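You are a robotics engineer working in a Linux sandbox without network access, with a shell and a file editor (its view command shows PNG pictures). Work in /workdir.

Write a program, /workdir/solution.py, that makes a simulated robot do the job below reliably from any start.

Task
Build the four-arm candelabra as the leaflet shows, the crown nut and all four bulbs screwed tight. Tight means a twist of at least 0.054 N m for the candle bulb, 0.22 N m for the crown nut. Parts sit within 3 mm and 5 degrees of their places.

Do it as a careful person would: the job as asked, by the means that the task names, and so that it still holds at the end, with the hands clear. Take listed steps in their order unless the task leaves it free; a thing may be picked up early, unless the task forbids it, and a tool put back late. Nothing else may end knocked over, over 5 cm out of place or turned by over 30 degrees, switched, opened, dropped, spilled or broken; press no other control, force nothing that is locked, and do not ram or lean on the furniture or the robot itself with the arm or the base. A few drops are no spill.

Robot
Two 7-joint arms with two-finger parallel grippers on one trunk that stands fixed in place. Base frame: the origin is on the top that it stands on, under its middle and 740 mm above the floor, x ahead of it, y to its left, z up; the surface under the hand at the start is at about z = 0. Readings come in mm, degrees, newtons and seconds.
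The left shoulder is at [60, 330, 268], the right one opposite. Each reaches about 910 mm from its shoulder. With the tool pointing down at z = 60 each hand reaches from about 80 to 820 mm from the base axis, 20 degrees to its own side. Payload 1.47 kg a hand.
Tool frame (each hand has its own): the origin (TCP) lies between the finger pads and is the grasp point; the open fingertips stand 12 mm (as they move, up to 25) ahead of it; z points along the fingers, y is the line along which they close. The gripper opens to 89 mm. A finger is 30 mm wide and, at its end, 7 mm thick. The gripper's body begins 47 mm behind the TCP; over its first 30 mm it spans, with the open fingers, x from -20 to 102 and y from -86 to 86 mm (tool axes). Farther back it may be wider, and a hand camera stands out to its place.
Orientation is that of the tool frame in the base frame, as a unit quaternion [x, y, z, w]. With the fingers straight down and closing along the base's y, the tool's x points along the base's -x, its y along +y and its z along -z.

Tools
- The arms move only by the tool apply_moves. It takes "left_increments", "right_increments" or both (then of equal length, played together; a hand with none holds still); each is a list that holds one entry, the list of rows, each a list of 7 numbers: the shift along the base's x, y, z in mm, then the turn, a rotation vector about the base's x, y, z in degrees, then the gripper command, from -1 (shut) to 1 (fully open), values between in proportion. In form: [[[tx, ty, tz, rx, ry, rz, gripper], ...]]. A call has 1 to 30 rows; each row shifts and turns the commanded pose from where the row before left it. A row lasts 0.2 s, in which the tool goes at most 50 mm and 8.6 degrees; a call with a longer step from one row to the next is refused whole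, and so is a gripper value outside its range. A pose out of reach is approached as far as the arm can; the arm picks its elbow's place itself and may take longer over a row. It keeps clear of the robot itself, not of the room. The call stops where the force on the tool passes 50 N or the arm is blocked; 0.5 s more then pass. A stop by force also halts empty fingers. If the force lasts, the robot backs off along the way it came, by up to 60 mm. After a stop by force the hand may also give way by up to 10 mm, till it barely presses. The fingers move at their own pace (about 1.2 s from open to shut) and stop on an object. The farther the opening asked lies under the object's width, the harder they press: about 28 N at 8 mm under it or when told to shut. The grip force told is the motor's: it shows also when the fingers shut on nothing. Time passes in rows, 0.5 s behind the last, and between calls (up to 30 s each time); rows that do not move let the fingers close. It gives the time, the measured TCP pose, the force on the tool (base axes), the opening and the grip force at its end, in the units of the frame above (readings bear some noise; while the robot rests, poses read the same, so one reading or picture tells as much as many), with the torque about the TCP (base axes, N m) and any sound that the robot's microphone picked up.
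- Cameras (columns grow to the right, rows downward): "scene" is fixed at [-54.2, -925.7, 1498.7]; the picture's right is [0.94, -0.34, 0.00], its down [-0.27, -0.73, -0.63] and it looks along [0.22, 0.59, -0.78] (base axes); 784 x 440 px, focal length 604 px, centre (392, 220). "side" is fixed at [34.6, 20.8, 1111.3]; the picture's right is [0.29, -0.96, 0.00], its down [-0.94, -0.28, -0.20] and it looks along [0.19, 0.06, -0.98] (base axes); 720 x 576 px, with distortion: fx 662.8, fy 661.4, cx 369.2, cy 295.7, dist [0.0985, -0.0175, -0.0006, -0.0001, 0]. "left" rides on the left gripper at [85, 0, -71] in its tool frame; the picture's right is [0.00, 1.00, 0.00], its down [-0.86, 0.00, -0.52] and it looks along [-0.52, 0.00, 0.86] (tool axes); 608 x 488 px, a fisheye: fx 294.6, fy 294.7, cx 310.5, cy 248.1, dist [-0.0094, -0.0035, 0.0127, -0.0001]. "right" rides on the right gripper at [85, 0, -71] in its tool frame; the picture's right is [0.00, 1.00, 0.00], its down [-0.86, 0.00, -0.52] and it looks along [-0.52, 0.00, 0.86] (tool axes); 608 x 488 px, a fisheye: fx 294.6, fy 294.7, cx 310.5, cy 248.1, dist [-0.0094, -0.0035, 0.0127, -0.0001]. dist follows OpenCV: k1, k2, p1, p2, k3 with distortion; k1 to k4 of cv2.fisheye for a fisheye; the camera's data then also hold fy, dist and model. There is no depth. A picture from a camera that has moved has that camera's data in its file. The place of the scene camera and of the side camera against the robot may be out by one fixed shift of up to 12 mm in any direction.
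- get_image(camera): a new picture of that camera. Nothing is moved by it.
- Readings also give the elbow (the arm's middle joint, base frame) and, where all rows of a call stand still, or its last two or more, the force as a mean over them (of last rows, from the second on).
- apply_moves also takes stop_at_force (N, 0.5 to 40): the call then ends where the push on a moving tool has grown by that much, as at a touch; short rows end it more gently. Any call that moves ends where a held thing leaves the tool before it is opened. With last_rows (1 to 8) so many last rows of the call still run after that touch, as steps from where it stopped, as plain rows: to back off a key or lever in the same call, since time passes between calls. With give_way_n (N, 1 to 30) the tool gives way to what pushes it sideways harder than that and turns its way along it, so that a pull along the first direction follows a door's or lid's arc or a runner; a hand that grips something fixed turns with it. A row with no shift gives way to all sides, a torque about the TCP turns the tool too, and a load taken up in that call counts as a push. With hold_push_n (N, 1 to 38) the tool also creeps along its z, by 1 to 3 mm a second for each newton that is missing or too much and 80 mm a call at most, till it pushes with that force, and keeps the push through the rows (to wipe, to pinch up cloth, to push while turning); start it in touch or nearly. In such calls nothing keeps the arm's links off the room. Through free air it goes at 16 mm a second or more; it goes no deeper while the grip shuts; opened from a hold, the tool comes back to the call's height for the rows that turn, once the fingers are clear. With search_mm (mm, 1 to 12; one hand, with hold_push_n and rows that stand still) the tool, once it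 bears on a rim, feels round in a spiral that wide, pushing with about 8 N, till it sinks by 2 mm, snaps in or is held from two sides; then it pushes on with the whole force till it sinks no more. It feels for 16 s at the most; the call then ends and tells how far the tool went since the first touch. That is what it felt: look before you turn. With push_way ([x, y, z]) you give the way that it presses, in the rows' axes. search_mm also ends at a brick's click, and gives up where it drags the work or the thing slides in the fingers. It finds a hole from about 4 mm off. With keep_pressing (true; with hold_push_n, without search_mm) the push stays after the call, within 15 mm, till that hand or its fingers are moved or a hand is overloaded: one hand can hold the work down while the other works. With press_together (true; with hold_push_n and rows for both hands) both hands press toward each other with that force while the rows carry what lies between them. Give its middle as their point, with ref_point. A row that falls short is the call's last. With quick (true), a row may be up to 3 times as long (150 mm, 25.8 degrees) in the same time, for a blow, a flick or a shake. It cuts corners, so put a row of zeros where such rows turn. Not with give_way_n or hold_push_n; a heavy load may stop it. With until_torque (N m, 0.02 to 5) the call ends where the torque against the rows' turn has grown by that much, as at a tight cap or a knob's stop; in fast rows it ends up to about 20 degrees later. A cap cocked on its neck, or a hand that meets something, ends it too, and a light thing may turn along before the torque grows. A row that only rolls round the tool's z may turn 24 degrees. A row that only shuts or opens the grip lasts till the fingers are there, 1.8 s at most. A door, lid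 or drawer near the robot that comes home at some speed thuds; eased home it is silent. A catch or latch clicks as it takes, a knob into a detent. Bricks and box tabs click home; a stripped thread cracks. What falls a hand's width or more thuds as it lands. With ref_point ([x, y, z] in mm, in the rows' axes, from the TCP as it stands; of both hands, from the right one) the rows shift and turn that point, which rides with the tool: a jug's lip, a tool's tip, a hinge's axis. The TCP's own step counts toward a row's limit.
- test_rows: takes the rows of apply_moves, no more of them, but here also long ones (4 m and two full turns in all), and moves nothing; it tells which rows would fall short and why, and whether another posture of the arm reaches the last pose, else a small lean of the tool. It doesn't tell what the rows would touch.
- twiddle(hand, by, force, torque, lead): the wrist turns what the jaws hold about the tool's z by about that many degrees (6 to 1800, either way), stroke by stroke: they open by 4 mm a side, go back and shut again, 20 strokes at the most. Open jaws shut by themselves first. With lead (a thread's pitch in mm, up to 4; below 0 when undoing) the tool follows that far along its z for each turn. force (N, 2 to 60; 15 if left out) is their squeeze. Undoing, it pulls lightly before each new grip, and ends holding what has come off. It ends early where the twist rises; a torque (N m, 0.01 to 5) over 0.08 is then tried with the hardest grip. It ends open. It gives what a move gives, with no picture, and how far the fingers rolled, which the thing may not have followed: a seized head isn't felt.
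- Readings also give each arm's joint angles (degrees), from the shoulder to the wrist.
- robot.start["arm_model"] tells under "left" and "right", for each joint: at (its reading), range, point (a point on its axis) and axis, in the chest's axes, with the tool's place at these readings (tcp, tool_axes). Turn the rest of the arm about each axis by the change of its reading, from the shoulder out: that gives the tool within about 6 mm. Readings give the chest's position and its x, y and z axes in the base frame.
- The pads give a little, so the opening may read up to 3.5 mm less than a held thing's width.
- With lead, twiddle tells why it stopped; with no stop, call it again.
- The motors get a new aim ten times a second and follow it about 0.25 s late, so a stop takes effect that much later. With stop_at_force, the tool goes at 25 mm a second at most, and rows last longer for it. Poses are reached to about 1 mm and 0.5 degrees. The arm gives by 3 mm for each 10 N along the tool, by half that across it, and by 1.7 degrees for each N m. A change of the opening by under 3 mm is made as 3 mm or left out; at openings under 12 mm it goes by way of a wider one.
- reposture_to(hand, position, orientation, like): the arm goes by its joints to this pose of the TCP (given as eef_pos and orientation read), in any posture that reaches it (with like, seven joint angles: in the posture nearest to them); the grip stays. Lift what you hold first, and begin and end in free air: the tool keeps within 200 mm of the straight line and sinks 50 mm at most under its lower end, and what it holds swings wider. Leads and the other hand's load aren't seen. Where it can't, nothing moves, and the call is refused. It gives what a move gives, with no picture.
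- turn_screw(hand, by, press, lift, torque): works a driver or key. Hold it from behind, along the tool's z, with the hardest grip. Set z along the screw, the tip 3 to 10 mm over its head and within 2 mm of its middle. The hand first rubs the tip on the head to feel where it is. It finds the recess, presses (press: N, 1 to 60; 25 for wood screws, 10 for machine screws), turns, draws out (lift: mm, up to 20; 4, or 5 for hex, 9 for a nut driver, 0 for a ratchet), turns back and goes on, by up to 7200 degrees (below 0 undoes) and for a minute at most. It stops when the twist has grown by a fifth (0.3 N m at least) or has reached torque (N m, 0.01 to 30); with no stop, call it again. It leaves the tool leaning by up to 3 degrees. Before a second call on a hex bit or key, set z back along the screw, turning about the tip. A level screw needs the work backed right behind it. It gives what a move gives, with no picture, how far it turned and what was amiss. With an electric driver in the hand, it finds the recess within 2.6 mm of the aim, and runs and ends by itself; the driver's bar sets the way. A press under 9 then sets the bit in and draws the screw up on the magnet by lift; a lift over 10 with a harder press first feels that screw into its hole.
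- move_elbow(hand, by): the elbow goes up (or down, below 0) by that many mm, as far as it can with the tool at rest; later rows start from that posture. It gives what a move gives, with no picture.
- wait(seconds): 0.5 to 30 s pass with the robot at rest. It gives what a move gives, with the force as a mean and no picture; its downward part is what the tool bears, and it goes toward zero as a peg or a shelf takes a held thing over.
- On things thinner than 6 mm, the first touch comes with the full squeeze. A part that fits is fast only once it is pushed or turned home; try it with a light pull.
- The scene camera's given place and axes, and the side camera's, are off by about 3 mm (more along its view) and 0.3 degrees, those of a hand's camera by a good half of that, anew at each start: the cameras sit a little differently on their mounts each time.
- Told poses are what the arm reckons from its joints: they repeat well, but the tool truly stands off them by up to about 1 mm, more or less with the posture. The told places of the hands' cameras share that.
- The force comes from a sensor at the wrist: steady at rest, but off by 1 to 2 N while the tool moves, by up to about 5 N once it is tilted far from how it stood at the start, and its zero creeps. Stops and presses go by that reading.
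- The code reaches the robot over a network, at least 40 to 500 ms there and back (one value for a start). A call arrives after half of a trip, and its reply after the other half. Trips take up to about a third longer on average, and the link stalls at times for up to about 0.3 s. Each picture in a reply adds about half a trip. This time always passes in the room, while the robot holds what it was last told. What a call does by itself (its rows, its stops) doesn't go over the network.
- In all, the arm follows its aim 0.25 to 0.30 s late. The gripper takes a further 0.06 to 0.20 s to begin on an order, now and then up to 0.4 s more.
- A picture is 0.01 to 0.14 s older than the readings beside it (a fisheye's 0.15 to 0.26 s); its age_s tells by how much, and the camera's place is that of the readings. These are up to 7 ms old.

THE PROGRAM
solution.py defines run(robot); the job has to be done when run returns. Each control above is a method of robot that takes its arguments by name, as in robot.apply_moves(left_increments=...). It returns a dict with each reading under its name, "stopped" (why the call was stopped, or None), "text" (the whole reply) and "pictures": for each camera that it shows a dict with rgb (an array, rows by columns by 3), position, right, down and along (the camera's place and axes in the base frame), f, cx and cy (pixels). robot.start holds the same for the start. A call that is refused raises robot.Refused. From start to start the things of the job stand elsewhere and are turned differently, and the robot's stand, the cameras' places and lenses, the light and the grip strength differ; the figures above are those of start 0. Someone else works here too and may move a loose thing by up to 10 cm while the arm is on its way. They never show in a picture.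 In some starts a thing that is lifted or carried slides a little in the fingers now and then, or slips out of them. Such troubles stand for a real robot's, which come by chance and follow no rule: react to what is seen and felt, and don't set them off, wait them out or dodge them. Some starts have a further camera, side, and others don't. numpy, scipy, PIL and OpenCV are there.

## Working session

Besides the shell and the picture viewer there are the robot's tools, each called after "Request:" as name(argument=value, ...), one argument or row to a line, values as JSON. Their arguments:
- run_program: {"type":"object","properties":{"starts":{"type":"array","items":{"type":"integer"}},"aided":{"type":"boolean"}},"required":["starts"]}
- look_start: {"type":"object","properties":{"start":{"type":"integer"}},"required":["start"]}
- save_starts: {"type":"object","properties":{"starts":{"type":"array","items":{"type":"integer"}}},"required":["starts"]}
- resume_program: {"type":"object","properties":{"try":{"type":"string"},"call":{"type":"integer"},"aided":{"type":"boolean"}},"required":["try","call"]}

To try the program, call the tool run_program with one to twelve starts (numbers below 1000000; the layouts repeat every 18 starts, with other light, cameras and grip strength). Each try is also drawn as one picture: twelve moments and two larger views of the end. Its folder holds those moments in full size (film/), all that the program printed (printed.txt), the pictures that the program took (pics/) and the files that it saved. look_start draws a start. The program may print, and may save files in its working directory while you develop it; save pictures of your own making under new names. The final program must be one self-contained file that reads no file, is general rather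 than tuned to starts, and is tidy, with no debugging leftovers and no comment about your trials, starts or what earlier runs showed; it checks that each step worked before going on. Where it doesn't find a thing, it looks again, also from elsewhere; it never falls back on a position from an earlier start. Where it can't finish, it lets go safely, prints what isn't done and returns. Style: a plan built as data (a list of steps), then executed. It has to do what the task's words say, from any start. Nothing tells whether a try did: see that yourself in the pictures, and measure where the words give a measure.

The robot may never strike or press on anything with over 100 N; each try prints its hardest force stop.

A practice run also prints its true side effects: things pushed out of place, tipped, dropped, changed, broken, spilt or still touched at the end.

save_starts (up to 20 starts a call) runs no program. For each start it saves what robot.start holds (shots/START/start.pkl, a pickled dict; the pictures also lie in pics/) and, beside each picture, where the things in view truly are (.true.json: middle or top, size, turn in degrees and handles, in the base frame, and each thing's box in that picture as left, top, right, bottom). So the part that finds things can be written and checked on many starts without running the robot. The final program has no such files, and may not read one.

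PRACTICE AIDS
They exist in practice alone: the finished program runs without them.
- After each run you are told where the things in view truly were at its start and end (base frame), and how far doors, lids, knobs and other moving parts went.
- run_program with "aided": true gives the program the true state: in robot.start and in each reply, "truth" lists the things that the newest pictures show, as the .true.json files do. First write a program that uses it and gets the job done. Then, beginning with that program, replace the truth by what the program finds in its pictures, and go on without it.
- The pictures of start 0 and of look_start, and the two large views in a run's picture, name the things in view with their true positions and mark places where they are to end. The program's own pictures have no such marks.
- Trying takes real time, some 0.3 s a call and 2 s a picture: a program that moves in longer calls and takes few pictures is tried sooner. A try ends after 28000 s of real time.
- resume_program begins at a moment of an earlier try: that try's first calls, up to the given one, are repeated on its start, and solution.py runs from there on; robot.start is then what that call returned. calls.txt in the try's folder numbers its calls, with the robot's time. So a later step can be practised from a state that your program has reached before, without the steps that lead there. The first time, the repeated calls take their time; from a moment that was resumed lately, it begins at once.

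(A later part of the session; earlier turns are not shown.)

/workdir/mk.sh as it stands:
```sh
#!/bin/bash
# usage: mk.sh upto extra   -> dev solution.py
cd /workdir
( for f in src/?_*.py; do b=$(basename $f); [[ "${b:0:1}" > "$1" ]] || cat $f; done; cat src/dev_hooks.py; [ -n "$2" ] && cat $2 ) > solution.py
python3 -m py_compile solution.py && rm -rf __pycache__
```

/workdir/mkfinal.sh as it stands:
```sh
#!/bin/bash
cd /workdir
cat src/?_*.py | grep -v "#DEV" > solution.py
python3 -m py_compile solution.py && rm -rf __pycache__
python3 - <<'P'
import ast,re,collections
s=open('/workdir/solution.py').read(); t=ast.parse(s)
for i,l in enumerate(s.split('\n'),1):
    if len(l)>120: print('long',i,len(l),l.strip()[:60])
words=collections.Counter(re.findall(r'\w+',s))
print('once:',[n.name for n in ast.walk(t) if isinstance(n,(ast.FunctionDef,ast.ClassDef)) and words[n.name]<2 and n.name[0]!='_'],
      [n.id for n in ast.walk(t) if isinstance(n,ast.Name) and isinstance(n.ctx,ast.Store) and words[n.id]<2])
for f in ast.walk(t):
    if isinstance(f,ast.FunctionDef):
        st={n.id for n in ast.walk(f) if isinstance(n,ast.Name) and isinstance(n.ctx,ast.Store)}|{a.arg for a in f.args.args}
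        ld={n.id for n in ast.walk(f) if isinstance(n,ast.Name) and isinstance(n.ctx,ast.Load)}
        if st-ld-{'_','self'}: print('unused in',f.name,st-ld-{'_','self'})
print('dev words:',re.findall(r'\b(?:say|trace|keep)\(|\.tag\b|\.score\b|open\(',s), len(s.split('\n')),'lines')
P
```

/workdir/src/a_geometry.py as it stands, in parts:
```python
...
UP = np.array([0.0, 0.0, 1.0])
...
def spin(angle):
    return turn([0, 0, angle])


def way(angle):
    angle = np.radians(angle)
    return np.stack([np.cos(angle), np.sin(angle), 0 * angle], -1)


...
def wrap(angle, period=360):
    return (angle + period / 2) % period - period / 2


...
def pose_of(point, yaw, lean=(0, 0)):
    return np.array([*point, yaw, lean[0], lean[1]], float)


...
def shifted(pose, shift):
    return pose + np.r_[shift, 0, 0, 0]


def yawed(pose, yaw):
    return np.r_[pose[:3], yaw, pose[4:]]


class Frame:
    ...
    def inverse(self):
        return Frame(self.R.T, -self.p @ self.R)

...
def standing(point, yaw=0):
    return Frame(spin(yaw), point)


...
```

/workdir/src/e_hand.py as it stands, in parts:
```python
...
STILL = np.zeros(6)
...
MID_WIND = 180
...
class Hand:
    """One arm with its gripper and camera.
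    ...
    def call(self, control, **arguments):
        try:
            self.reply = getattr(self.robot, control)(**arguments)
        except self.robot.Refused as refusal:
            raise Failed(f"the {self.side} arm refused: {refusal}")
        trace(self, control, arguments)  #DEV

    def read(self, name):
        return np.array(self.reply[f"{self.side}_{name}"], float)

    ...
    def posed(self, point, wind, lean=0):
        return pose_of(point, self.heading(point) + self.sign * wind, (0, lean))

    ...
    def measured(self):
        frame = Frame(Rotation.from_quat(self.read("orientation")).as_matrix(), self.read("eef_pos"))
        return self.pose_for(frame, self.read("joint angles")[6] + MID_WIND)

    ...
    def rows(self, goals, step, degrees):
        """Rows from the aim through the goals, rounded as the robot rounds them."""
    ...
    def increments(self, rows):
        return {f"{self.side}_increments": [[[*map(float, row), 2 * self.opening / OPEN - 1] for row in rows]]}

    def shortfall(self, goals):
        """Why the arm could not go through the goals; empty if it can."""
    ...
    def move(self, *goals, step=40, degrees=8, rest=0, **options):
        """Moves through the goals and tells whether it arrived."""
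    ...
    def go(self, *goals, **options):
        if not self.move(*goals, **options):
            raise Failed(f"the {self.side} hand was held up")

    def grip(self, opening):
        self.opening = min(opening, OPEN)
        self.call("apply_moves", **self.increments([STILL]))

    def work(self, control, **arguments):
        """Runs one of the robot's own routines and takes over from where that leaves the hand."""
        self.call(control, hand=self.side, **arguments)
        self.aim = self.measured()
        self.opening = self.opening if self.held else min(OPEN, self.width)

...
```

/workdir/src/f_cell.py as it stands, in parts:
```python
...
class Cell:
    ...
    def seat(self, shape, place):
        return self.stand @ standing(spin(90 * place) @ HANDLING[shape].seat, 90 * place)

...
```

```bash
cd /workdir && sed -n 1008,1030p runs/046_start898532/calls.txt | tr '\n' ';' && cat > dev/exp20.py <<'E'
EST=standing([342.4,72.3,0],-18.9)
def tell(hand,tag):
    T=hand.robot.get_image(camera=hand.side)['truth']; out=[]
    st=[t for t in T if 'stand' in t['name']]
    for k in range(4):
        f=EST@standing([0,0,0],90*k); P=[]; ay=None
        for t in T:
            q=f.inverse()(np.array(t['centre']))
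            if q[2]>95 and abs(q[1])<10:
                if 'arm' in t['name'] and 60<q[0]<80: ay=wrap(t['yaw']-f.yaw)
                elif 100<q[0]<118 and q[2]<185: P.append(q[1])
        out.append('%5.1f/%4.1f'%(np.mean(P) if P else 99,ay if ay is not None else 99))
    f=EST@standing([0,0,0],270); q=f.inverse()(hand.measured()[:3]); F=f.R.T@hand.read('wrist_force'); M=f.R.T@hand.read('moment')
    print('%-9s'%tag,st and (st[0]['centre'][:2],st[0]['yaw']),*out,'hand r %.1f t %.1f z %.1f yaw %.0f'%(q[0]-109,q[1],q[2],wrap(hand.measured()[3]-f.yaw)),'F',F.round(1),'M',M.round(2),'w',hand.width)
def run(robot):
    hand=Hand(robot,'right'); seat=EST@standing(spin(270)@np.array([109,0,130.]),270)
    tell(hand,'twiddled')
    middle = hand.posed(seat.p, MID_WIND)[3]
    yaw, centre = middle + wrap(seat.yaw - middle, 180), seat(0.7 * way(90))[:2]
    print(hand.shortfall([yawed(hand.aim, yaw), yawed(hand.aim, yaw - 20)]))
    hand.grip(55)
    hand.go(yawed(hand.aim, yaw), degrees=15)
    hand.go(pose_of([*centre, hand.aim[2]], yaw), rest=1); tell(hand,'over')
    hand.grip(0); tell(hand,'gripped')
    hand.move(hand.aim - [0, 0, 0, 60, 0, 0], degrees=0.5, until_torque=0.12); tell(hand,'turned')
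    hand.move(np.r_[centre, hand.aim[2:]], rest=1); tell(hand,'centred')
    hand.grip(55); tell(hand,'open')
E
./mk.sh z dev/exp20.py
```

```text
1008 1912.4 s get_image;1009 1915.9 s apply_moves;1010 1916.3 s get_image;1011 1919.6 s apply_moves;1012 1922.5 s apply_moves;1013 1924.8 s apply_moves;1014 1929.6 s apply_moves;1015 2004.6 s twiddle;1016 2017.5 s twiddle;1017 2017.9 s test_rows;1018 2019.6 s apply_moves;1019 2021.2 s apply_moves;1020 2022.5 s apply_moves;1021 2024.5 s apply_moves;1022 2026.7 s apply_moves;1023 2028.1 s apply_moves;1024 2030.1 s apply_moves;1025 2034.4 s apply_moves;1026 2036.2 s apply_moves;1027 2036.6 s get_image;1028 2038.0 s test_rows;1029 2039.2 s apply_moves;1030 2039.6 s test_rows;
```

Request:
resume_program(
  try="046_start898532",
  call=1016,
  aided=true,
)

```text
start 898532: the program ran to its end; ended at 2035 s after 15 calls; force stops 0; side effects: none; picture: runs/048_start898532/film.png
truly, at the start (base frame, mm): candelabra stand middle [343.0, 72.0, 55.0], turned -19.0 degrees; candelabra arm middle [414.0, 443.0, 54.0], turned -179.0 degrees; enamel drip cup middle [151.0, 388.0, 7.0], turned -128.0 degrees; candle sleeve middle [311.0, -69.0, 19.0], turned -114.0 degrees; candelabra arm middle [416.0, 383.0, 54.0], turned -179.0 degrees; enamel drip cup middle [239.0, 420.0, 7.0], turned -109.0 degrees; candle sleeve middle [296.0, -171.0, 19.0], turned -84.0 degrees; candelabra arm middle [417.0, 323.0, 54.0], turned -179.0 degrees; enamel drip cup middle [184.0, 307.0, 7.0], turned -91.0 degrees; candle sleeve middle [306.0, -224.0, 19.0], turned -125.0 degrees; candelabra arm middle [418.0, 263.0, 54.0], turned -179.0 degrees; enamel drip cup middle [135.0, 169.0, 7.0], turned -86.0 degrees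; candle sleeve middle [232.0, -316.0, 19.0], turned -76.0 degrees; candle bulb middle [405.0, -112.0, 51.0], turned 102.0 degrees; candle bulb middle [417.0, -170.0, 51.0], turned 102.0 degrees; candle bulb middle [430.0, -229.0, 51.0], turned 102.0 degrees
truly, at the end (base frame, mm): candelabra stand middle [343.0, 72.0, 55.0], turned -19.0 degrees; candelabra arm middle [408.0, 50.0, 104.0], turned -19.0 degrees; enamel drip cup middle [305.0, -30.0, 111.0], turned 149.0 degrees; candle sleeve middle [446.0, 37.0, 127.0], turned -72.0 degrees; candelabra arm middle [278.0, 94.0, 104.0], turned 161.0 degrees; enamel drip cup middle [378.0, 175.0, 111.0], turned 172.0 degrees; candle sleeve middle [377.0, 175.0, 127.0], turned -28.0 degrees; candelabra arm middle [365.0, 137.0, 104.0], turned 72.0 degrees; enamel drip cup middle [239.0, 106.0, 111.0], turned -80.0 degrees; candle sleeve middle [305.0, -30.0, 127.0], turned 129.0 degrees; candelabra arm middle [319.0, 7.0, 104.0], turned -111.0 degrees; enamel drip cup middle [446.0, 37.0, 111.0], turned -135.0 degrees; candle sleeve middle [239.0, 106.0, 127.0], turned -34.0 degrees; candle bulb middle [446.0, 37.0, 172.0], turned 22.0 degrees; candle bulb middle [305.0, -31.0, 172.0], turned 6.0 degrees; candle bulb middle [430.0, -229.0, 51.0], turned 102.0 degrees
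twiddled  ([343.0, 72.0], -19.0)   0.2/-0.1  -0.4/-0.1   0.7/-0.1  -4.2/-3.1 hand r -1.5 t -2.1 z 188.0 yaw -39 F [-0.4  0.6  0.1] M [-0.1 -0.  -0. ] w 51.2

over      ([343.0, 72.0], -19.0)   0.2/-0.1  -0.4/-0.1   0.7/-0.1  -4.2/-3.1 hand r -0.5 t 0.8 z 188.3 yaw 0 F [-0.6  0.4  0. ] M [-0.1 -0.1 -0. ] w 55.2
gripped   ([343.0, 72.0], -19.0)   0.2/-0.1   0.1/-0.1   0.7/-0.1  -3.2/-2.1 hand r -0.4 t -2.7 z 189.1 yaw 0 F [ 1.5 -6.7  3.7] M [-0.4  0.   0.1] w 34.4
turned    ([343.0, 72.0], -19.0)   0.2/-0.1   0.1/ 0.9   1.1/-0.1  -2.9/-2.1 hand r -0.2 t -2.5 z 189.0 yaw -2 F [-0.7  0.2  0.1] M [-0.1 -0.   0. ] w 34.4
centred   ([343.0, 72.0], -19.0)   0.2/-0.1   0.1/ 0.9   1.6/-0.1  -2.2/-2.1 hand r -0.3 t -2.1 z 189.1 yaw -2 F [ 0.6 -5.8  1.5] M [-0.1 -0.   0. ] w 34.4
open      ([343.0, 72.0], -19.0)   0.2/-0.1   0.1/ 0.9   1.6/-0.1  -2.1/-2.1 hand r -0.3 t -2.1 z 189.0 yaw -2 F [-0.4  0.7  0. ] M [-0.1 -0.  -0. ] w 55.2
```

```bash
cd /workdir && python3 - <<'E'
s=open('dev/exp20.py').read()
s=s[:s.index('def run(robot)')]
open('dev/exp20base.py','w').write(s+'''
def setup(robot,z=0):
    hand=Hand(robot,'right'); seat=EST@standing(spin(270)@np.array([109,0,130.]),270)
    middle = hand.posed(seat.p, MID_WIND)[3]
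    yaw = middle + wrap(seat.yaw - middle, 180)
    hand.grip(55)
    hand.go(yawed(hand.aim, yaw), degrees=15)
    hand.go(pose_of([*seat(-3.5*way(90))[:2], hand.aim[2]+z], yaw), rest=1)
    hand.grip(0); tell(hand,'gripped')
    return hand,seat
''')
open('dev/exp20.py','w').write(open('dev/exp20base.py').read()+'''
def run(robot):
    hand,seat=setup(robot); t=seat.R[:,1]; r=seat.R[:,0]; p0=hand.aim.copy()
    def to(tt,rr=0,zz=0,tag=''):
        g=shifted(p0,tt*t+rr*r+zz*UP)
        hand.call("apply_moves", **hand.increments(hand.rows([g],1,8)+[STILL]*3)); hand.aim=g; tell(hand,f'{tt} {rr} {zz}')
    for tt in (2,4,5): to(tt)
    to(5,0,-1.5); to(5,0,0); to(5,1.5); to(5,-1.5); to(5,1.5); to(5,-1.5); to(5,0,1); to(5,0,0)
    for tt in (7,9,5,2,0,-2,-4,0,4,6): to(tt)
''')
E
./mk.sh z dev/exp20.py
```

```text
(no output)
```

Request:
resume_program(
  try="046_start898532",
  call=1016,
  aided=true,
)

```text
start 898532: the program ran to its end; ended at 2083 s after 48 calls; force stops 0; side effects: candel bulb is still touched; picture: runs/049_start898532/film.png
truly, at the start (base frame, mm): candelabra stand middle [343.0, 72.0, 55.0], turned -19.0 degrees; candelabra arm middle [414.0, 443.0, 54.0], turned -179.0 degrees; enamel drip cup middle [151.0, 388.0, 7.0], turned -128.0 degrees; candle sleeve middle [311.0, -69.0, 19.0], turned -114.0 degrees; candelabra arm middle [416.0, 383.0, 54.0], turned -179.0 degrees; enamel drip cup middle [239.0, 420.0, 7.0], turned -109.0 degrees; candle sleeve middle [296.0, -171.0, 19.0], turned -84.0 degrees; candelabra arm middle [417.0, 323.0, 54.0], turned -179.0 degrees; enamel drip cup middle [184.0, 307.0, 7.0], turned -91.0 degrees; candle sleeve middle [306.0, -224.0, 19.0], turned -125.0 degrees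; candelabra arm middle [418.0, 263.0, 54.0], turned -179.0 degrees; enamel drip cup middle [135.0, 169.0, 7.0], turned -86.0 degrees; candle sleeve middle [232.0, -316.0, 19.0], turned -76.0 degrees; candle bulb middle [405.0, -112.0, 51.0], turned 102.0 degrees; candle bulb middle [417.0, -170.0, 51.0], turned 102.0 degrees; candle bulb middle [430.0, -229.0, 51.0], turned 102.0 degrees
truly, at the end (base frame, mm): candelabra stand middle [342.0, 70.0, 55.0], turned -19.0 degrees; candelabra arm middle [407.0, 48.0, 104.0], turned -19.0 degrees; enamel drip cup middle [306.0, -32.0, 111.0], turned 150.0 degrees; candle sleeve middle [445.0, 35.0, 127.0], turned -72.0 degrees; candelabra arm middle [277.0, 92.0, 104.0], turned 161.0 degrees; enamel drip cup middle [377.0, 173.0, 111.0], turned 172.0 degrees; candle sleeve middle [377.0, 173.0, 127.0], turned -28.0 degrees; candelabra arm middle [364.0, 135.0, 104.0], turned 71.0 degrees; enamel drip cup middle [238.0, 105.0, 111.0], turned -80.0 degrees; candle sleeve middle [306.0, -33.0, 127.0], turned 130.0 degrees; candelabra arm middle [319.0, 5.0, 104.0], turned -110.0 degrees; enamel drip cup middle [445.0, 35.0, 111.0], turned -135.0 degrees; candle sleeve middle [239.0, 105.0, 127.0], turned -34.0 degrees; candle bulb middle [446.0, 35.0, 172.0], turned 22.0 degrees; candle bulb middle [306.0, -33.0, 173.0], turned 8.0 degrees; candle bulb middle [430.0, -229.0, 51.0], turned 102.0 degrees
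aw 0 F [ 4.1 -5.2  3. ] M [-0.1 -0.1  0.1] w 34.4
5 1.5 0   ([343.0, 71.0], -18.0)   0.8/ 0.9   0.5/ 0.9   2.6/ 0.9  -1.0/-1.1 hand r 0.8 t -0.8 z 188.5 yaw 0 F [-1.3 -3.4  0.5] M [-0.1 -0.1  0.1] w 34.4
5 -1.5 0  ([343.0, 71.0], -18.0)   0.8/ 0.9   0.5/ 0.9   2.6/ 0.9  -1.0/-1.1 hand r 0.5 t -0.6 z 188.5 yaw 0 F [ 7.1 -4.2  4. ] M [-0.1 -0.1  0.1] w 34.4
5 1.5 0   ([343.0, 71.0], -18.0)   1.1/ 0.9   0.5/ 0.9   2.6/ 0.9  -0.7/-1.1 hand r 0.7 t -0.4 z 188.5 yaw 0 F [-1.3 -3.3  0.6] M [-0.1 -0.1  0.1] w 34.4
5 -1.5 0  ([343.0, 71.0], -18.0)   1.1/ 0.9   0.5/ 0.9   2.6/ 0.9  -0.0/-1.1 hand r 0.4 t -0.2 z 188.6 yaw 0 F [ 7.1 -4.2  4. ] M [-0.1 -0.1  0.1] w 34.4
5 0 1     ([343.0, 71.0], -18.0)   1.1/ 0.9   0.5/ 0.9   2.6/ 0.9  -0.0/-1.1 hand r 0.5 t -0.0 z 188.6 yaw 0 F [ 0.9 -2.  -0.1] M [-0.1 -0.1  0.1] w 34.4
5 0 0     ([343.0, 71.0], -18.0)   1.4/ 0.9   0.5/ 0.9   2.6/ 0.9   0.1/-1.1 hand r 0.5 t 0.1 z 188.6 yaw 0 F [ 1.8 -2.4  1.6] M [-0.1 -0.1  0.1] w 34.4
7 0 0     ([343.0, 71.0], -18.0)   1.4/ 0.9   0.5/ 0.9   2.6/ 0.9   0.1/-1.1 hand r 0.4 t 0.4 z 188.6 yaw 0 F [ 3.9 -5.   2.9] M [-0.1 -0.1  0.1] w 34.4
9 0 0     ([344.0, 71.0], -18.0)   1.6/ 0.9   1.0/ 1.9   3.5/ 0.9   1.9/-0.1 hand r 0.7 t 1.9 z 188.4 yaw 0 F [ 3.5 -6.7  3. ] M [-0.1 -0.1  0.1] w 34.4
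5 0 0     ([344.0, 71.0], -18.0)   2.0/ 0.9   1.0/ 1.9   3.5/ 0.9   2.2/-0.1 hand r 0.7 t 1.9 z 188.4 yaw -0 F [2.9 0.7 1.5] M [-0.1 -0.1  0.1] w 34.4
2 0 0     ([343.0, 71.0], -18.0)   1.4/ 0.9   1.0/ 0.9   3.5/ 0.9   1.2/-0.1 hand r 1.0 t 1.0 z 188.5 yaw -0 F [2.2 6.5 0.1] M [-0.  -0.1 -0. ] w 34.4
0 0 0     ([343.0, 71.0], -18.0)   0.3/ 0.9   0.2/ 0.9   2.6/ 0.9  -0.7/-1.1 hand r 1.0 t -0.4 z 188.4 yaw -1 F [3.5 6.8 0.4] M [-0.  -0.1 -0.1] w 34.4
-2 0 0    ([342.0, 71.0], -19.0)  -0.9/-0.1   0.2/-0.1   1.6/-0.1  -1.7/-1.1 hand r 1.3 t -2.1 z 188.6 yaw -1 F [3.3 7.  0.2] M [-0.1 -0.1 -0.1] w 34.4
-4 0 0    ([342.0, 71.0], -20.0)  -3.0/-1.1  -1.1/-0.1   0.8/-1.1  -4.1/-2.1 hand r 1.8 t -4.1 z 188.5 yaw -1 F [2.9 7.  0.1] M [-0.1 -0.1 -0.1] w 34.4
0 0 0     ([342.0, 71.0], -20.0)  -3.0/-1.1  -1.1/-0.1   0.8/-1.1  -3.8/-2.1 hand r 1.7 t -3.8 z 188.5 yaw -0 F [ 4.6 -1.6  2.2] M [-0.1 -0.1 -0.1] w 34.4
4 0 0     ([342.0, 70.0], -19.0)  -2.7/-0.1  -0.6/-0.1   1.8/-0.1  -2.5/-2.1 hand r 2.0 t -2.5 z 188.4 yaw 0 F [ 6.3 -6.8  3.9] M [-0.1 -0.1  0.1] w 34.4
6 0 0     ([342.0, 70.0], -19.0)  -1.9/-0.1  -0.1/-0.1   2.7/-0.1  -0.4/-1.1 hand r 2.1 t -0.4 z 188.6 yaw 0 F [ 9.  -6.6  5. ] M [-0.1 -0.2  0.1] w 34.4
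```

```bash
cd /workdir && ./mkfinal.sh >/dev/null; cat > dev/y3.py <<'E'
import glob,re,numpy as np
num=lambda s:np.array(re.findall(r'-?\d+\.?\d*',s),float)
R=[]
for f in sorted(glob.glob('/workdir/runs/0[34]*_start*/log.txt')):
    L=open(f).read().split('\n')
    for i,l in enumerate(L):
        if 'FIRMED' in l and '[' in l:
            q=num(l[l.index('['):l.index(']')])
            if len(q)<3: continue
            j=i
            while 'STROKE' not in L[j] and 'STEP' not in L[j]: j-=1
            calls=[x for x in L[j-1:i+3] if x.startswith('   . ')]
            tw=[k for k,x in enumerate(calls) if ' twidd ' in x]
            if not tw or tw[0]==0: continue
            P=lambda x:num(x[x.index('['):x.index(']')])
            F=lambda x:num(x.split(' F ')[1].split(']')[0])
            a,b=P(calls[tw[0]-1]),P(calls[tw[-1]])
            R.append((f.split('/')[-2],i,q[1],np.hypot(*(b-a)[:2]),len(tw),np.hypot(*F(calls[tw[-1]+4])[:2]),np.hypot(*F(calls[tw[0]-1])[:2])))
A=np.array([r[2:] for r in R]); print(len(R))
np.set_printoptions(precision=1,suppress=True)
for k,n in enumerate(['t after firm','twiddle wander','calls','grip force','force after stroke']): print(n,np.percentile(A[:,k],[0,1,5,25,50,75,95,99,100]))
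for r in R:
    if abs(r[2]-.3)>1.5: print(r[0],r[1],np.array(r[2:]))
E
python3 dev/y3.py
```

```text
6
t after firm [-0.7 -0.7 -0.5  0.   0.2  0.5  1.2  1.4  1.4]
twiddle wander [0.3 0.3 0.4 0.7 1.2 1.6 2.6 2.8 2.8]
calls [2. 2. 2. 2. 2. 2. 2. 2. 2.]
grip force [0.7 0.7 0.8 1.2 2.2 3.2 3.6 3.6 3.6]
force after stroke [0.7 0.7 0.7 0.9 1.  1.6 1.8 1.8 1.8]
```

```bash
cd /workdir && grep -B14 -A2 FIRMED runs/044_start156280/log.txt | cut -c1-210 | head -20; grep -c FIRMED runs/0[34]*/log.txt | awk -F: '{s+=$2} END{print s}'
```

```text
   . 1701.7 r apply [220.4 -90.4 195.4   9.2  -0.6   0.9] F [-0.2 -0.3  4.5] Mz 0.03 w 34.4 j [  57  -34   -1  153    0   62 -133] {'give_way_n': 1.5, 'hold_push_n': 4, 'push_way': [0, 0, -1]} 
   PRESSED [-0.3 -0.3  8.9]
   . 1706.5 r apply [ 219.8  -90.8  193.1 -274.    -0.5    0.1] F [-0.2  0.4  2.3] Mz 0.03 w 34.4 j [ -1 -55  49 151  39  76 115] {'hold_push_n': 3.5, 'give_way_n': 1.5, 'until_torque': 0.12} 
   STROKE [-0.4  0.3  6.6]
STEP screw bulb 1 tight 0
   . 1777.1 r twidd [ 217.9  -89.5  186.7 -165.1    0.4    0.4] F [ 0.8  0.4 -1.5] Mz 0.0 w 50.9 j [ 31 -38  24 154  16  62  28] {'by': 1080, 'lead': 2.8, 'torque': 0.07} {'stopped': 'the twist at the wrist ros
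   TWIDDLED 0.89 the twist at the wrist rose to the torque asked for 783.0
   . 1790.4 r twidd [ 218.2  -89.6  186.5 -168.5    0.5    0.4] F [ 0.7  0.4 -1.3] Mz 0.01 w 50.9 j [ 30 -38  25 154  17  62  31] {'by': 1080, 'lead': 2.8, 'torque': 0.07} {'stopped': 'the twist at the wrist ro
   TWIDDLED 0.69 the twist at the wrist rose to the torque asked for 1.0
   . 1792.7 r apply [ 218.2  -89.7  186.4 -168.5    0.5    0.4] F [ 0.8  0.5 -1.3] Mz 0.01 w 54.8 j [ 30 -38  25 154  17  62  31]  
   . 1794.8 r apply [ 218.2  -89.6  186.3 -110.8    0.5    0.5] F [ 0.6  0.3 -1.5] Mz 0.01 w 54.8 j [ 43 -36  14 155   9  60 -20]  
   . 1796.2 r apply [ 220.8  -90.4  186.6 -111.     0.1   -0.1] F [ 0.7  0.4 -1.3] Mz 0.01 w 54.8 j [ 42 -35  13 155   9  60 -20]  
   . 1798.1 r apply [ 220.6  -90.4  186.7 -110.9    0.1   -0.1] F [-0.3  0.  -0.8] Mz 0.04 w 34.4 j [ 42 -35  13 155   8  60 -20]  
   . 1802.3 r apply [ 220.   -90.3  186.5 -116.5    0.2   -0.1] F [ 0.   0.6 -1.3] Mz 0.02 w 34.4 j [ 41 -35  14 155   9  60 -15] {'until_torque': 0.12} {'stopped': 'stopped in row 14 (right hand): the torque g
   FIRMED -5.8 [ 0.  -0.4 58.1] 0.02 stopped in row 14 (right hand): the torque grew by the amount asked; the commanded pose is now the measured one
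   . 1803.7 r apply [ 220.4  -90.2  186.7 -116.2    0.1   -0.1] F [-1.5  0.6 -1.1] Mz 0.13 w 34.4 j [ 41 -35  14 154   9  60 -16]  
   . 1805.3 r apply [ 221.8  -90.4  186.5 -116.8    0.1   -0.1] F [ 0.5  0.5 -1.5] Mz 0.01 w 54.8 j [ 41 -35  14 154   9  60 -15]  
--
   . 1873.7 r apply [361.2 -26.4 195.5  -5.7  -1.1  -0.1] F [1.6 0.2 3.4] Mz 0.0 w 34.4 j [  42   -5    4  128    0   58 -128] {'give_way_n': 1.5, 'hold_push_n': 4, 'push_way': [0, 0, -1]} 
   PRESSED [ 0.9 -0.3  8.9]
243
```

```bash
cd /workdir && sed -i "s/ and 'STEP' not in L\[j\]: j-=1/ and 'STEP screw bulb' not in L[j+3]: j-=1/" dev/y3.py && python3 dev/y3.py
```

```text
212
t after firm [-1.8 -1.  -0.7 -0.2  0.1  0.4  0.7  1.1  2.4]
twiddle wander [0.1 0.1 0.2 0.5 0.9 1.5 2.2 3.1 3.8]
calls [2. 2. 2. 2. 2. 2. 2. 2. 3.]
grip force [0.  0.1 0.3 0.9 1.6 2.6 4.2 7.2 8.8]
force after stroke [0.  0.1 0.2 0.7 1.3 1.9 3.  3.4 3.5]
041_start18005 1229 [-1.3  0.7  2.   8.8  1.4]
041_start18011 848 [2.4 3.4 2.  8.8 0.7]
042_start21601 957 [-1.8  0.8  2.   7.2  2.8]
```

```bash
cd /workdir && head -10 runs/049_start898532/printed.txt; grep -A22 "STEP screw bulb" runs/041_start18011/log.txt | awk '/FIRMED/&&/2\.4/{f=1} {a[NR]=$0} f{for(i=NR-12;i<=NR;i++)print a[i]; exit}' | grep -v TWIDDLED | cut -c1-130
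```

```text
gripped   ([343.0, 72.0], -19.0)   0.2/-0.1  -0.4/-0.1   0.7/-0.1  -4.2/-3.1 hand r 0.2 t -4.0 z 188.5 yaw -0 F [-0.4 -0.3  0.5] M [-0.1 -0.1  0. ] w 34.4
2 0 0     ([343.0, 72.0], -19.0)   0.2/-0.1  -0.4/-0.1   0.7/-0.1  -3.3/-3.1 hand r 0.2 t -3.6 z 188.5 yaw 0 F [ 0.8 -4.3  1.5] M [-0.1 -0.1 -0. ] w 34.4
4 0 0     ([343.0, 72.0], -19.0)   0.2/-0.1  -0.4/-0.1   0.7/-0.1  -3.2/-2.1 hand r 0.1 t -3.2 z 188.4 yaw 0 F [ 0.5 -6.1  1.8] M [-0.1 -0.1  0.1] w 34.4
5 0 0     ([343.0, 71.0], -18.0)   0.7/ 0.9   0.5/ 0.9   2.1/ 0.9  -1.9/-2.1 hand r 0.4 t -1.5 z 188.5 yaw 0 F [ 3.4 -6.6  3. ] M [-0.1 -0.1  0.1] w 34.4
5 0 -1.5  ([343.0, 71.0], -18.0)   0.7/ 0.9   0.5/ 0.9   2.6/ 0.9  -1.0/-2.1 hand r 0.4 t -1.2 z 188.5 yaw 0 F [ 6.1 -6.3  7.3] M [-0.1 -0.1  0.1] w 34.4
5 0 0     ([343.0, 71.0], -18.0)   0.8/ 0.9   0.5/ 0.9   2.6/ 0.9  -1.0/-1.1 hand r 0.6 t -0.9 z 188.5 yaw 0 F [ 4.1 -5.2  3. ] M [-0.1 -0.1  0.1] w 34.4
5 1.5 0   ([343.0, 71.0], -18.0)   0.8/ 0.9   0.5/ 0.9   2.6/ 0.9  -1.0/-1.1 hand r 0.8 t -0.8 z 188.5 yaw 0 F [-1.3 -3.4  0.5] M [-0.1 -0.1  0.1] w 34.4
5 -1.5 0  ([343.0, 71.0], -18.0)   0.8/ 0.9   0.5/ 0.9   2.6/ 0.9  -1.0/-1.1 hand r 0.5 t -0.6 z 188.5 yaw 0 F [ 7.1 -4.2  4. ] M [-0.1 -0.1  0.1] w 34.4
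5 1.5 0   ([343.0, 71.0], -18.0)   1.1/ 0.9   0.5/ 0.9   2.6/ 0.9  -0.7/-1.1 hand r 0.7 t -0.4 z 188.5 yaw 0 F [-1.3 -3.3  0.6] M [-0.1 -0.1  0.1] w 34.4
5 -1.5 0  ([343.0, 71.0], -18.0)   1.1/ 0.9   0.5/ 0.9   2.6/ 0.9  -0.0/-1.1 hand r 0.4 t -0.2 z 188.6 yaw 0 F [ 7.1 -4.2  4. ] M [-0.1 -0.1  0.1] w 34.4
   . 1286.6 l repos [386.  -74.4 266.8  91.    0.2  -0.1] F [-0.4 -0.3 -0.3] Mz -0.02 w 55.0 j [ 50   8   2 100   0  72 -38] {'pos
--
STEP screw bulb 2 tight 0
   . 1398.5 l twidd [396.7 218.6 188.2 119.6  -0.1  -0.6] F [-1.1  0.4  0.4] Mz -0.01 w 51.1 j [ 51 -22 -31 143 -14  58 -31] {'by'
   . 1411.3 l twidd [396.6 218.5 188.3 116.9  -0.1  -0.5] F [-0.8  0.6  0.1] Mz -0.01 w 51.1 j [ 51 -22 -30 143 -14  58 -33] {'by'
   . 1412.8 l apply [396.7 218.5 188.3 116.9  -0.1  -0.5] F [-0.8  0.5  0.3] Mz -0.01 w 55.4 j [ 51 -22 -30 143 -14  58 -33]  
   . 1415.3 l apply [396.2 218.7 187.8 247.6  -0.1  -0.8] F [-0.8  0.7  0.7] Mz -0.02 w 55.4 j [ 29 -20 -10 144  -4  56  89]  
   . 1416.5 l apply [398.4 218.2 187.7 247.4   0.    0. ] F [-1.   0.5  0.7] Mz -0.02 w 55.4 j [ 29 -20 -10 143  -4  56  89]  
   . 1418.0 l apply [396.7 218.4 188.3 247.3  -0.5   0.2] F [-8.2  3.1  4.4] Mz -0.05 w 34.7 j [ 29 -20 -10 143  -4  57  89]  
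   . 1420.6 l apply [396.8 218.4 188.3 245.3  -0.4   0.1] F [-1.4  1.   0.8] Mz 0.0 w 34.7 j [ 29 -20 -10 143  -4  57  87] {'until
   FIRMED -2.09 [-0.1  2.4 58.6] 0.0 stopped in row 6 (left hand): the torque grew by the amount asked; the commanded pose is now 
```

```bash
cd /workdir && cat dev/exp20base.py > dev/exp20.py && cat >> dev/exp20.py <<'E'
def run(robot):
    hand=Hand(robot,'right'); tell(hand,'before')
    for k in range(9):
        hand.work('twiddle',by=130,lead=2.8,torque=0.07); tell(hand,'tw %.0f'%hand.reply['fingers rolled'])
        if 'torque asked' in str(hand.reply['stopped']) and abs(hand.reply['fingers rolled'])<30: break
E
./mk.sh z dev/exp20.py
```

```text
(no output)
```

Request:
resume_program(
  try="046_start898532",
  call=1014,
  aided=true,
)

```text
start 898532: the program ran to its end; ended at 2062 s after 16 calls; force stops 0; side effects: none; picture: runs/050_start898532/film.png
truly, at the start (base frame, mm): candelabra stand middle [343.0, 72.0, 55.0], turned -19.0 degrees; candelabra arm middle [414.0, 443.0, 54.0], turned -179.0 degrees; enamel drip cup middle [151.0, 388.0, 7.0], turned -128.0 degrees; candle sleeve middle [311.0, -69.0, 19.0], turned -114.0 degrees; candelabra arm middle [416.0, 383.0, 54.0], turned -179.0 degrees; enamel drip cup middle [239.0, 420.0, 7.0], turned -109.0 degrees; candle sleeve middle [296.0, -171.0, 19.0], turned -84.0 degrees; candelabra arm middle [417.0, 323.0, 54.0], turned -179.0 degrees; enamel drip cup middle [184.0, 307.0, 7.0], turned -91.0 degrees; candle sleeve middle [306.0, -224.0, 19.0], turned -125.0 degrees; candelabra arm middle [418.0, 263.0, 54.0], turned -179.0 degrees; enamel drip cup middle [135.0, 169.0, 7.0], turned -86.0 degrees; candle sleeve middle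 [232.0, -316.0, 19.0], turned -76.0 degrees; candle bulb middle [405.0, -112.0, 51.0], turned 102.0 degrees; candle bulb middle [417.0, -170.0, 51.0], turned 102.0 degrees; candle bulb middle [430.0, -229.0, 51.0], turned 102.0 degrees
truly, at the end (base frame, mm): candelabra stand middle [343.0, 72.0, 55.0], turned -19.0 degrees; candelabra arm middle [408.0, 50.0, 104.0], turned -19.0 degrees; enamel drip cup middle [307.0, -31.0, 111.0], turned 150.0 degrees; candle sleeve middle [446.0, 37.0, 127.0], turned -72.0 degrees; candelabra arm middle [278.0, 94.0, 104.0], turned 161.0 degrees; enamel drip cup middle [378.0, 175.0, 111.0], turned 172.0 degrees; candle sleeve middle [378.0, 175.0, 127.0], turned -28.0 degrees; candelabra arm middle [365.0, 137.0, 104.0], turned 71.0 degrees; enamel drip cup middle [239.0, 107.0, 111.0], turned -80.0 degrees; candle sleeve middle [307.0, -31.0, 127.0], turned 130.0 degrees; candelabra arm middle [320.0, 7.0, 104.0], turned -109.0 degrees; enamel drip cup middle [446.0, 37.0, 111.0], turned -136.0 degrees; candle sleeve middle [239.0, 107.0, 127.0], turned -34.0 degrees; candle bulb middle [446.0, 37.0, 172.0], turned 22.0 degrees; candle bulb middle [307.0, -31.0, 173.0], turned 18.0 degrees; candle bulb middle [430.0, -229.0, 51.0], turned 102.0 degrees
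before    ([343.0, 72.0], -19.0)   0.2/-0.1  -0.4/-0.1   0.7/-0.1  -0.0/-0.1 hand r -0.1 t -0.0 z 193.9 yaw -171 F [-3.3  1.3  2.2] M [-0.1 -0.1 -0. ] w 34.4
tw 130    ([343.0, 72.0], -19.0)   0.2/-0.1  -0.4/-0.1   0.7/-0.1  -0.0/-0.1 hand r -0.1 t -0.0 z 193.0 yaw 179 F [-0.5  0.6  0.2] M [-0.1 -0.1 -0. ] w 51.2
tw 130    ([343.0, 72.0], -19.0)   0.2/-0.1  -0.4/-0.1   0.7/-0.1  -0.0/-0.1 hand r 0.1 t 0.0 z 191.8 yaw 169 F [-0.5  0.5  0.1] M [-0.1 -0.  -0. ] w 51.2
tw 130    ([343.0, 72.0], -19.0)   0.2/-0.1  -0.4/-0.1   0.7/-0.1  -0.0/-0.1 hand r -0.1 t 0.3 z 191.0 yaw 159 F [-0.4  0.5  0. ] M [-0.1 -0.  -0. ] w 51.2
tw 130    ([343.0, 72.0], -19.0)  -0.2/-0.1  -0.4/-0.1   0.7/-0.1  -0.0/-0.1 hand r -0.0 t 0.3 z 189.9 yaw 149 F [-0.4  0.7  0.2] M [-0.1 -0.1 -0. ] w 51.2
tw 130    ([343.0, 72.0], -19.0)   0.2/-0.1  -0.4/-0.1   0.7/-0.1  -0.0/-0.1 hand r 0.5 t 0.1 z 188.8 yaw 139 F [-0.3  0.6 -0.1] M [-0.1 -0.  -0. ] w 51.2
tw 130    ([343.0, 72.0], -19.0)  -0.2/-0.1  -0.4/-0.1   0.7/-0.1  -0.0/-0.1 hand r 0.3 t 0.4 z 188.1 yaw -171 F [-0.3  0.4  0. ] M [-0.1 -0.  -0. ] w 51.2
tw 21     ([343.0, 72.0], -19.0)   0.2/-0.1  -0.4/-0.1   0.7/-0.1  -0.0/-0.1 hand r 0.2 t 0.5 z 187.9 yaw 161 F [-0.4  0.4 -0.3] M [-0.1 -0.  -0. ] w 51.2
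```

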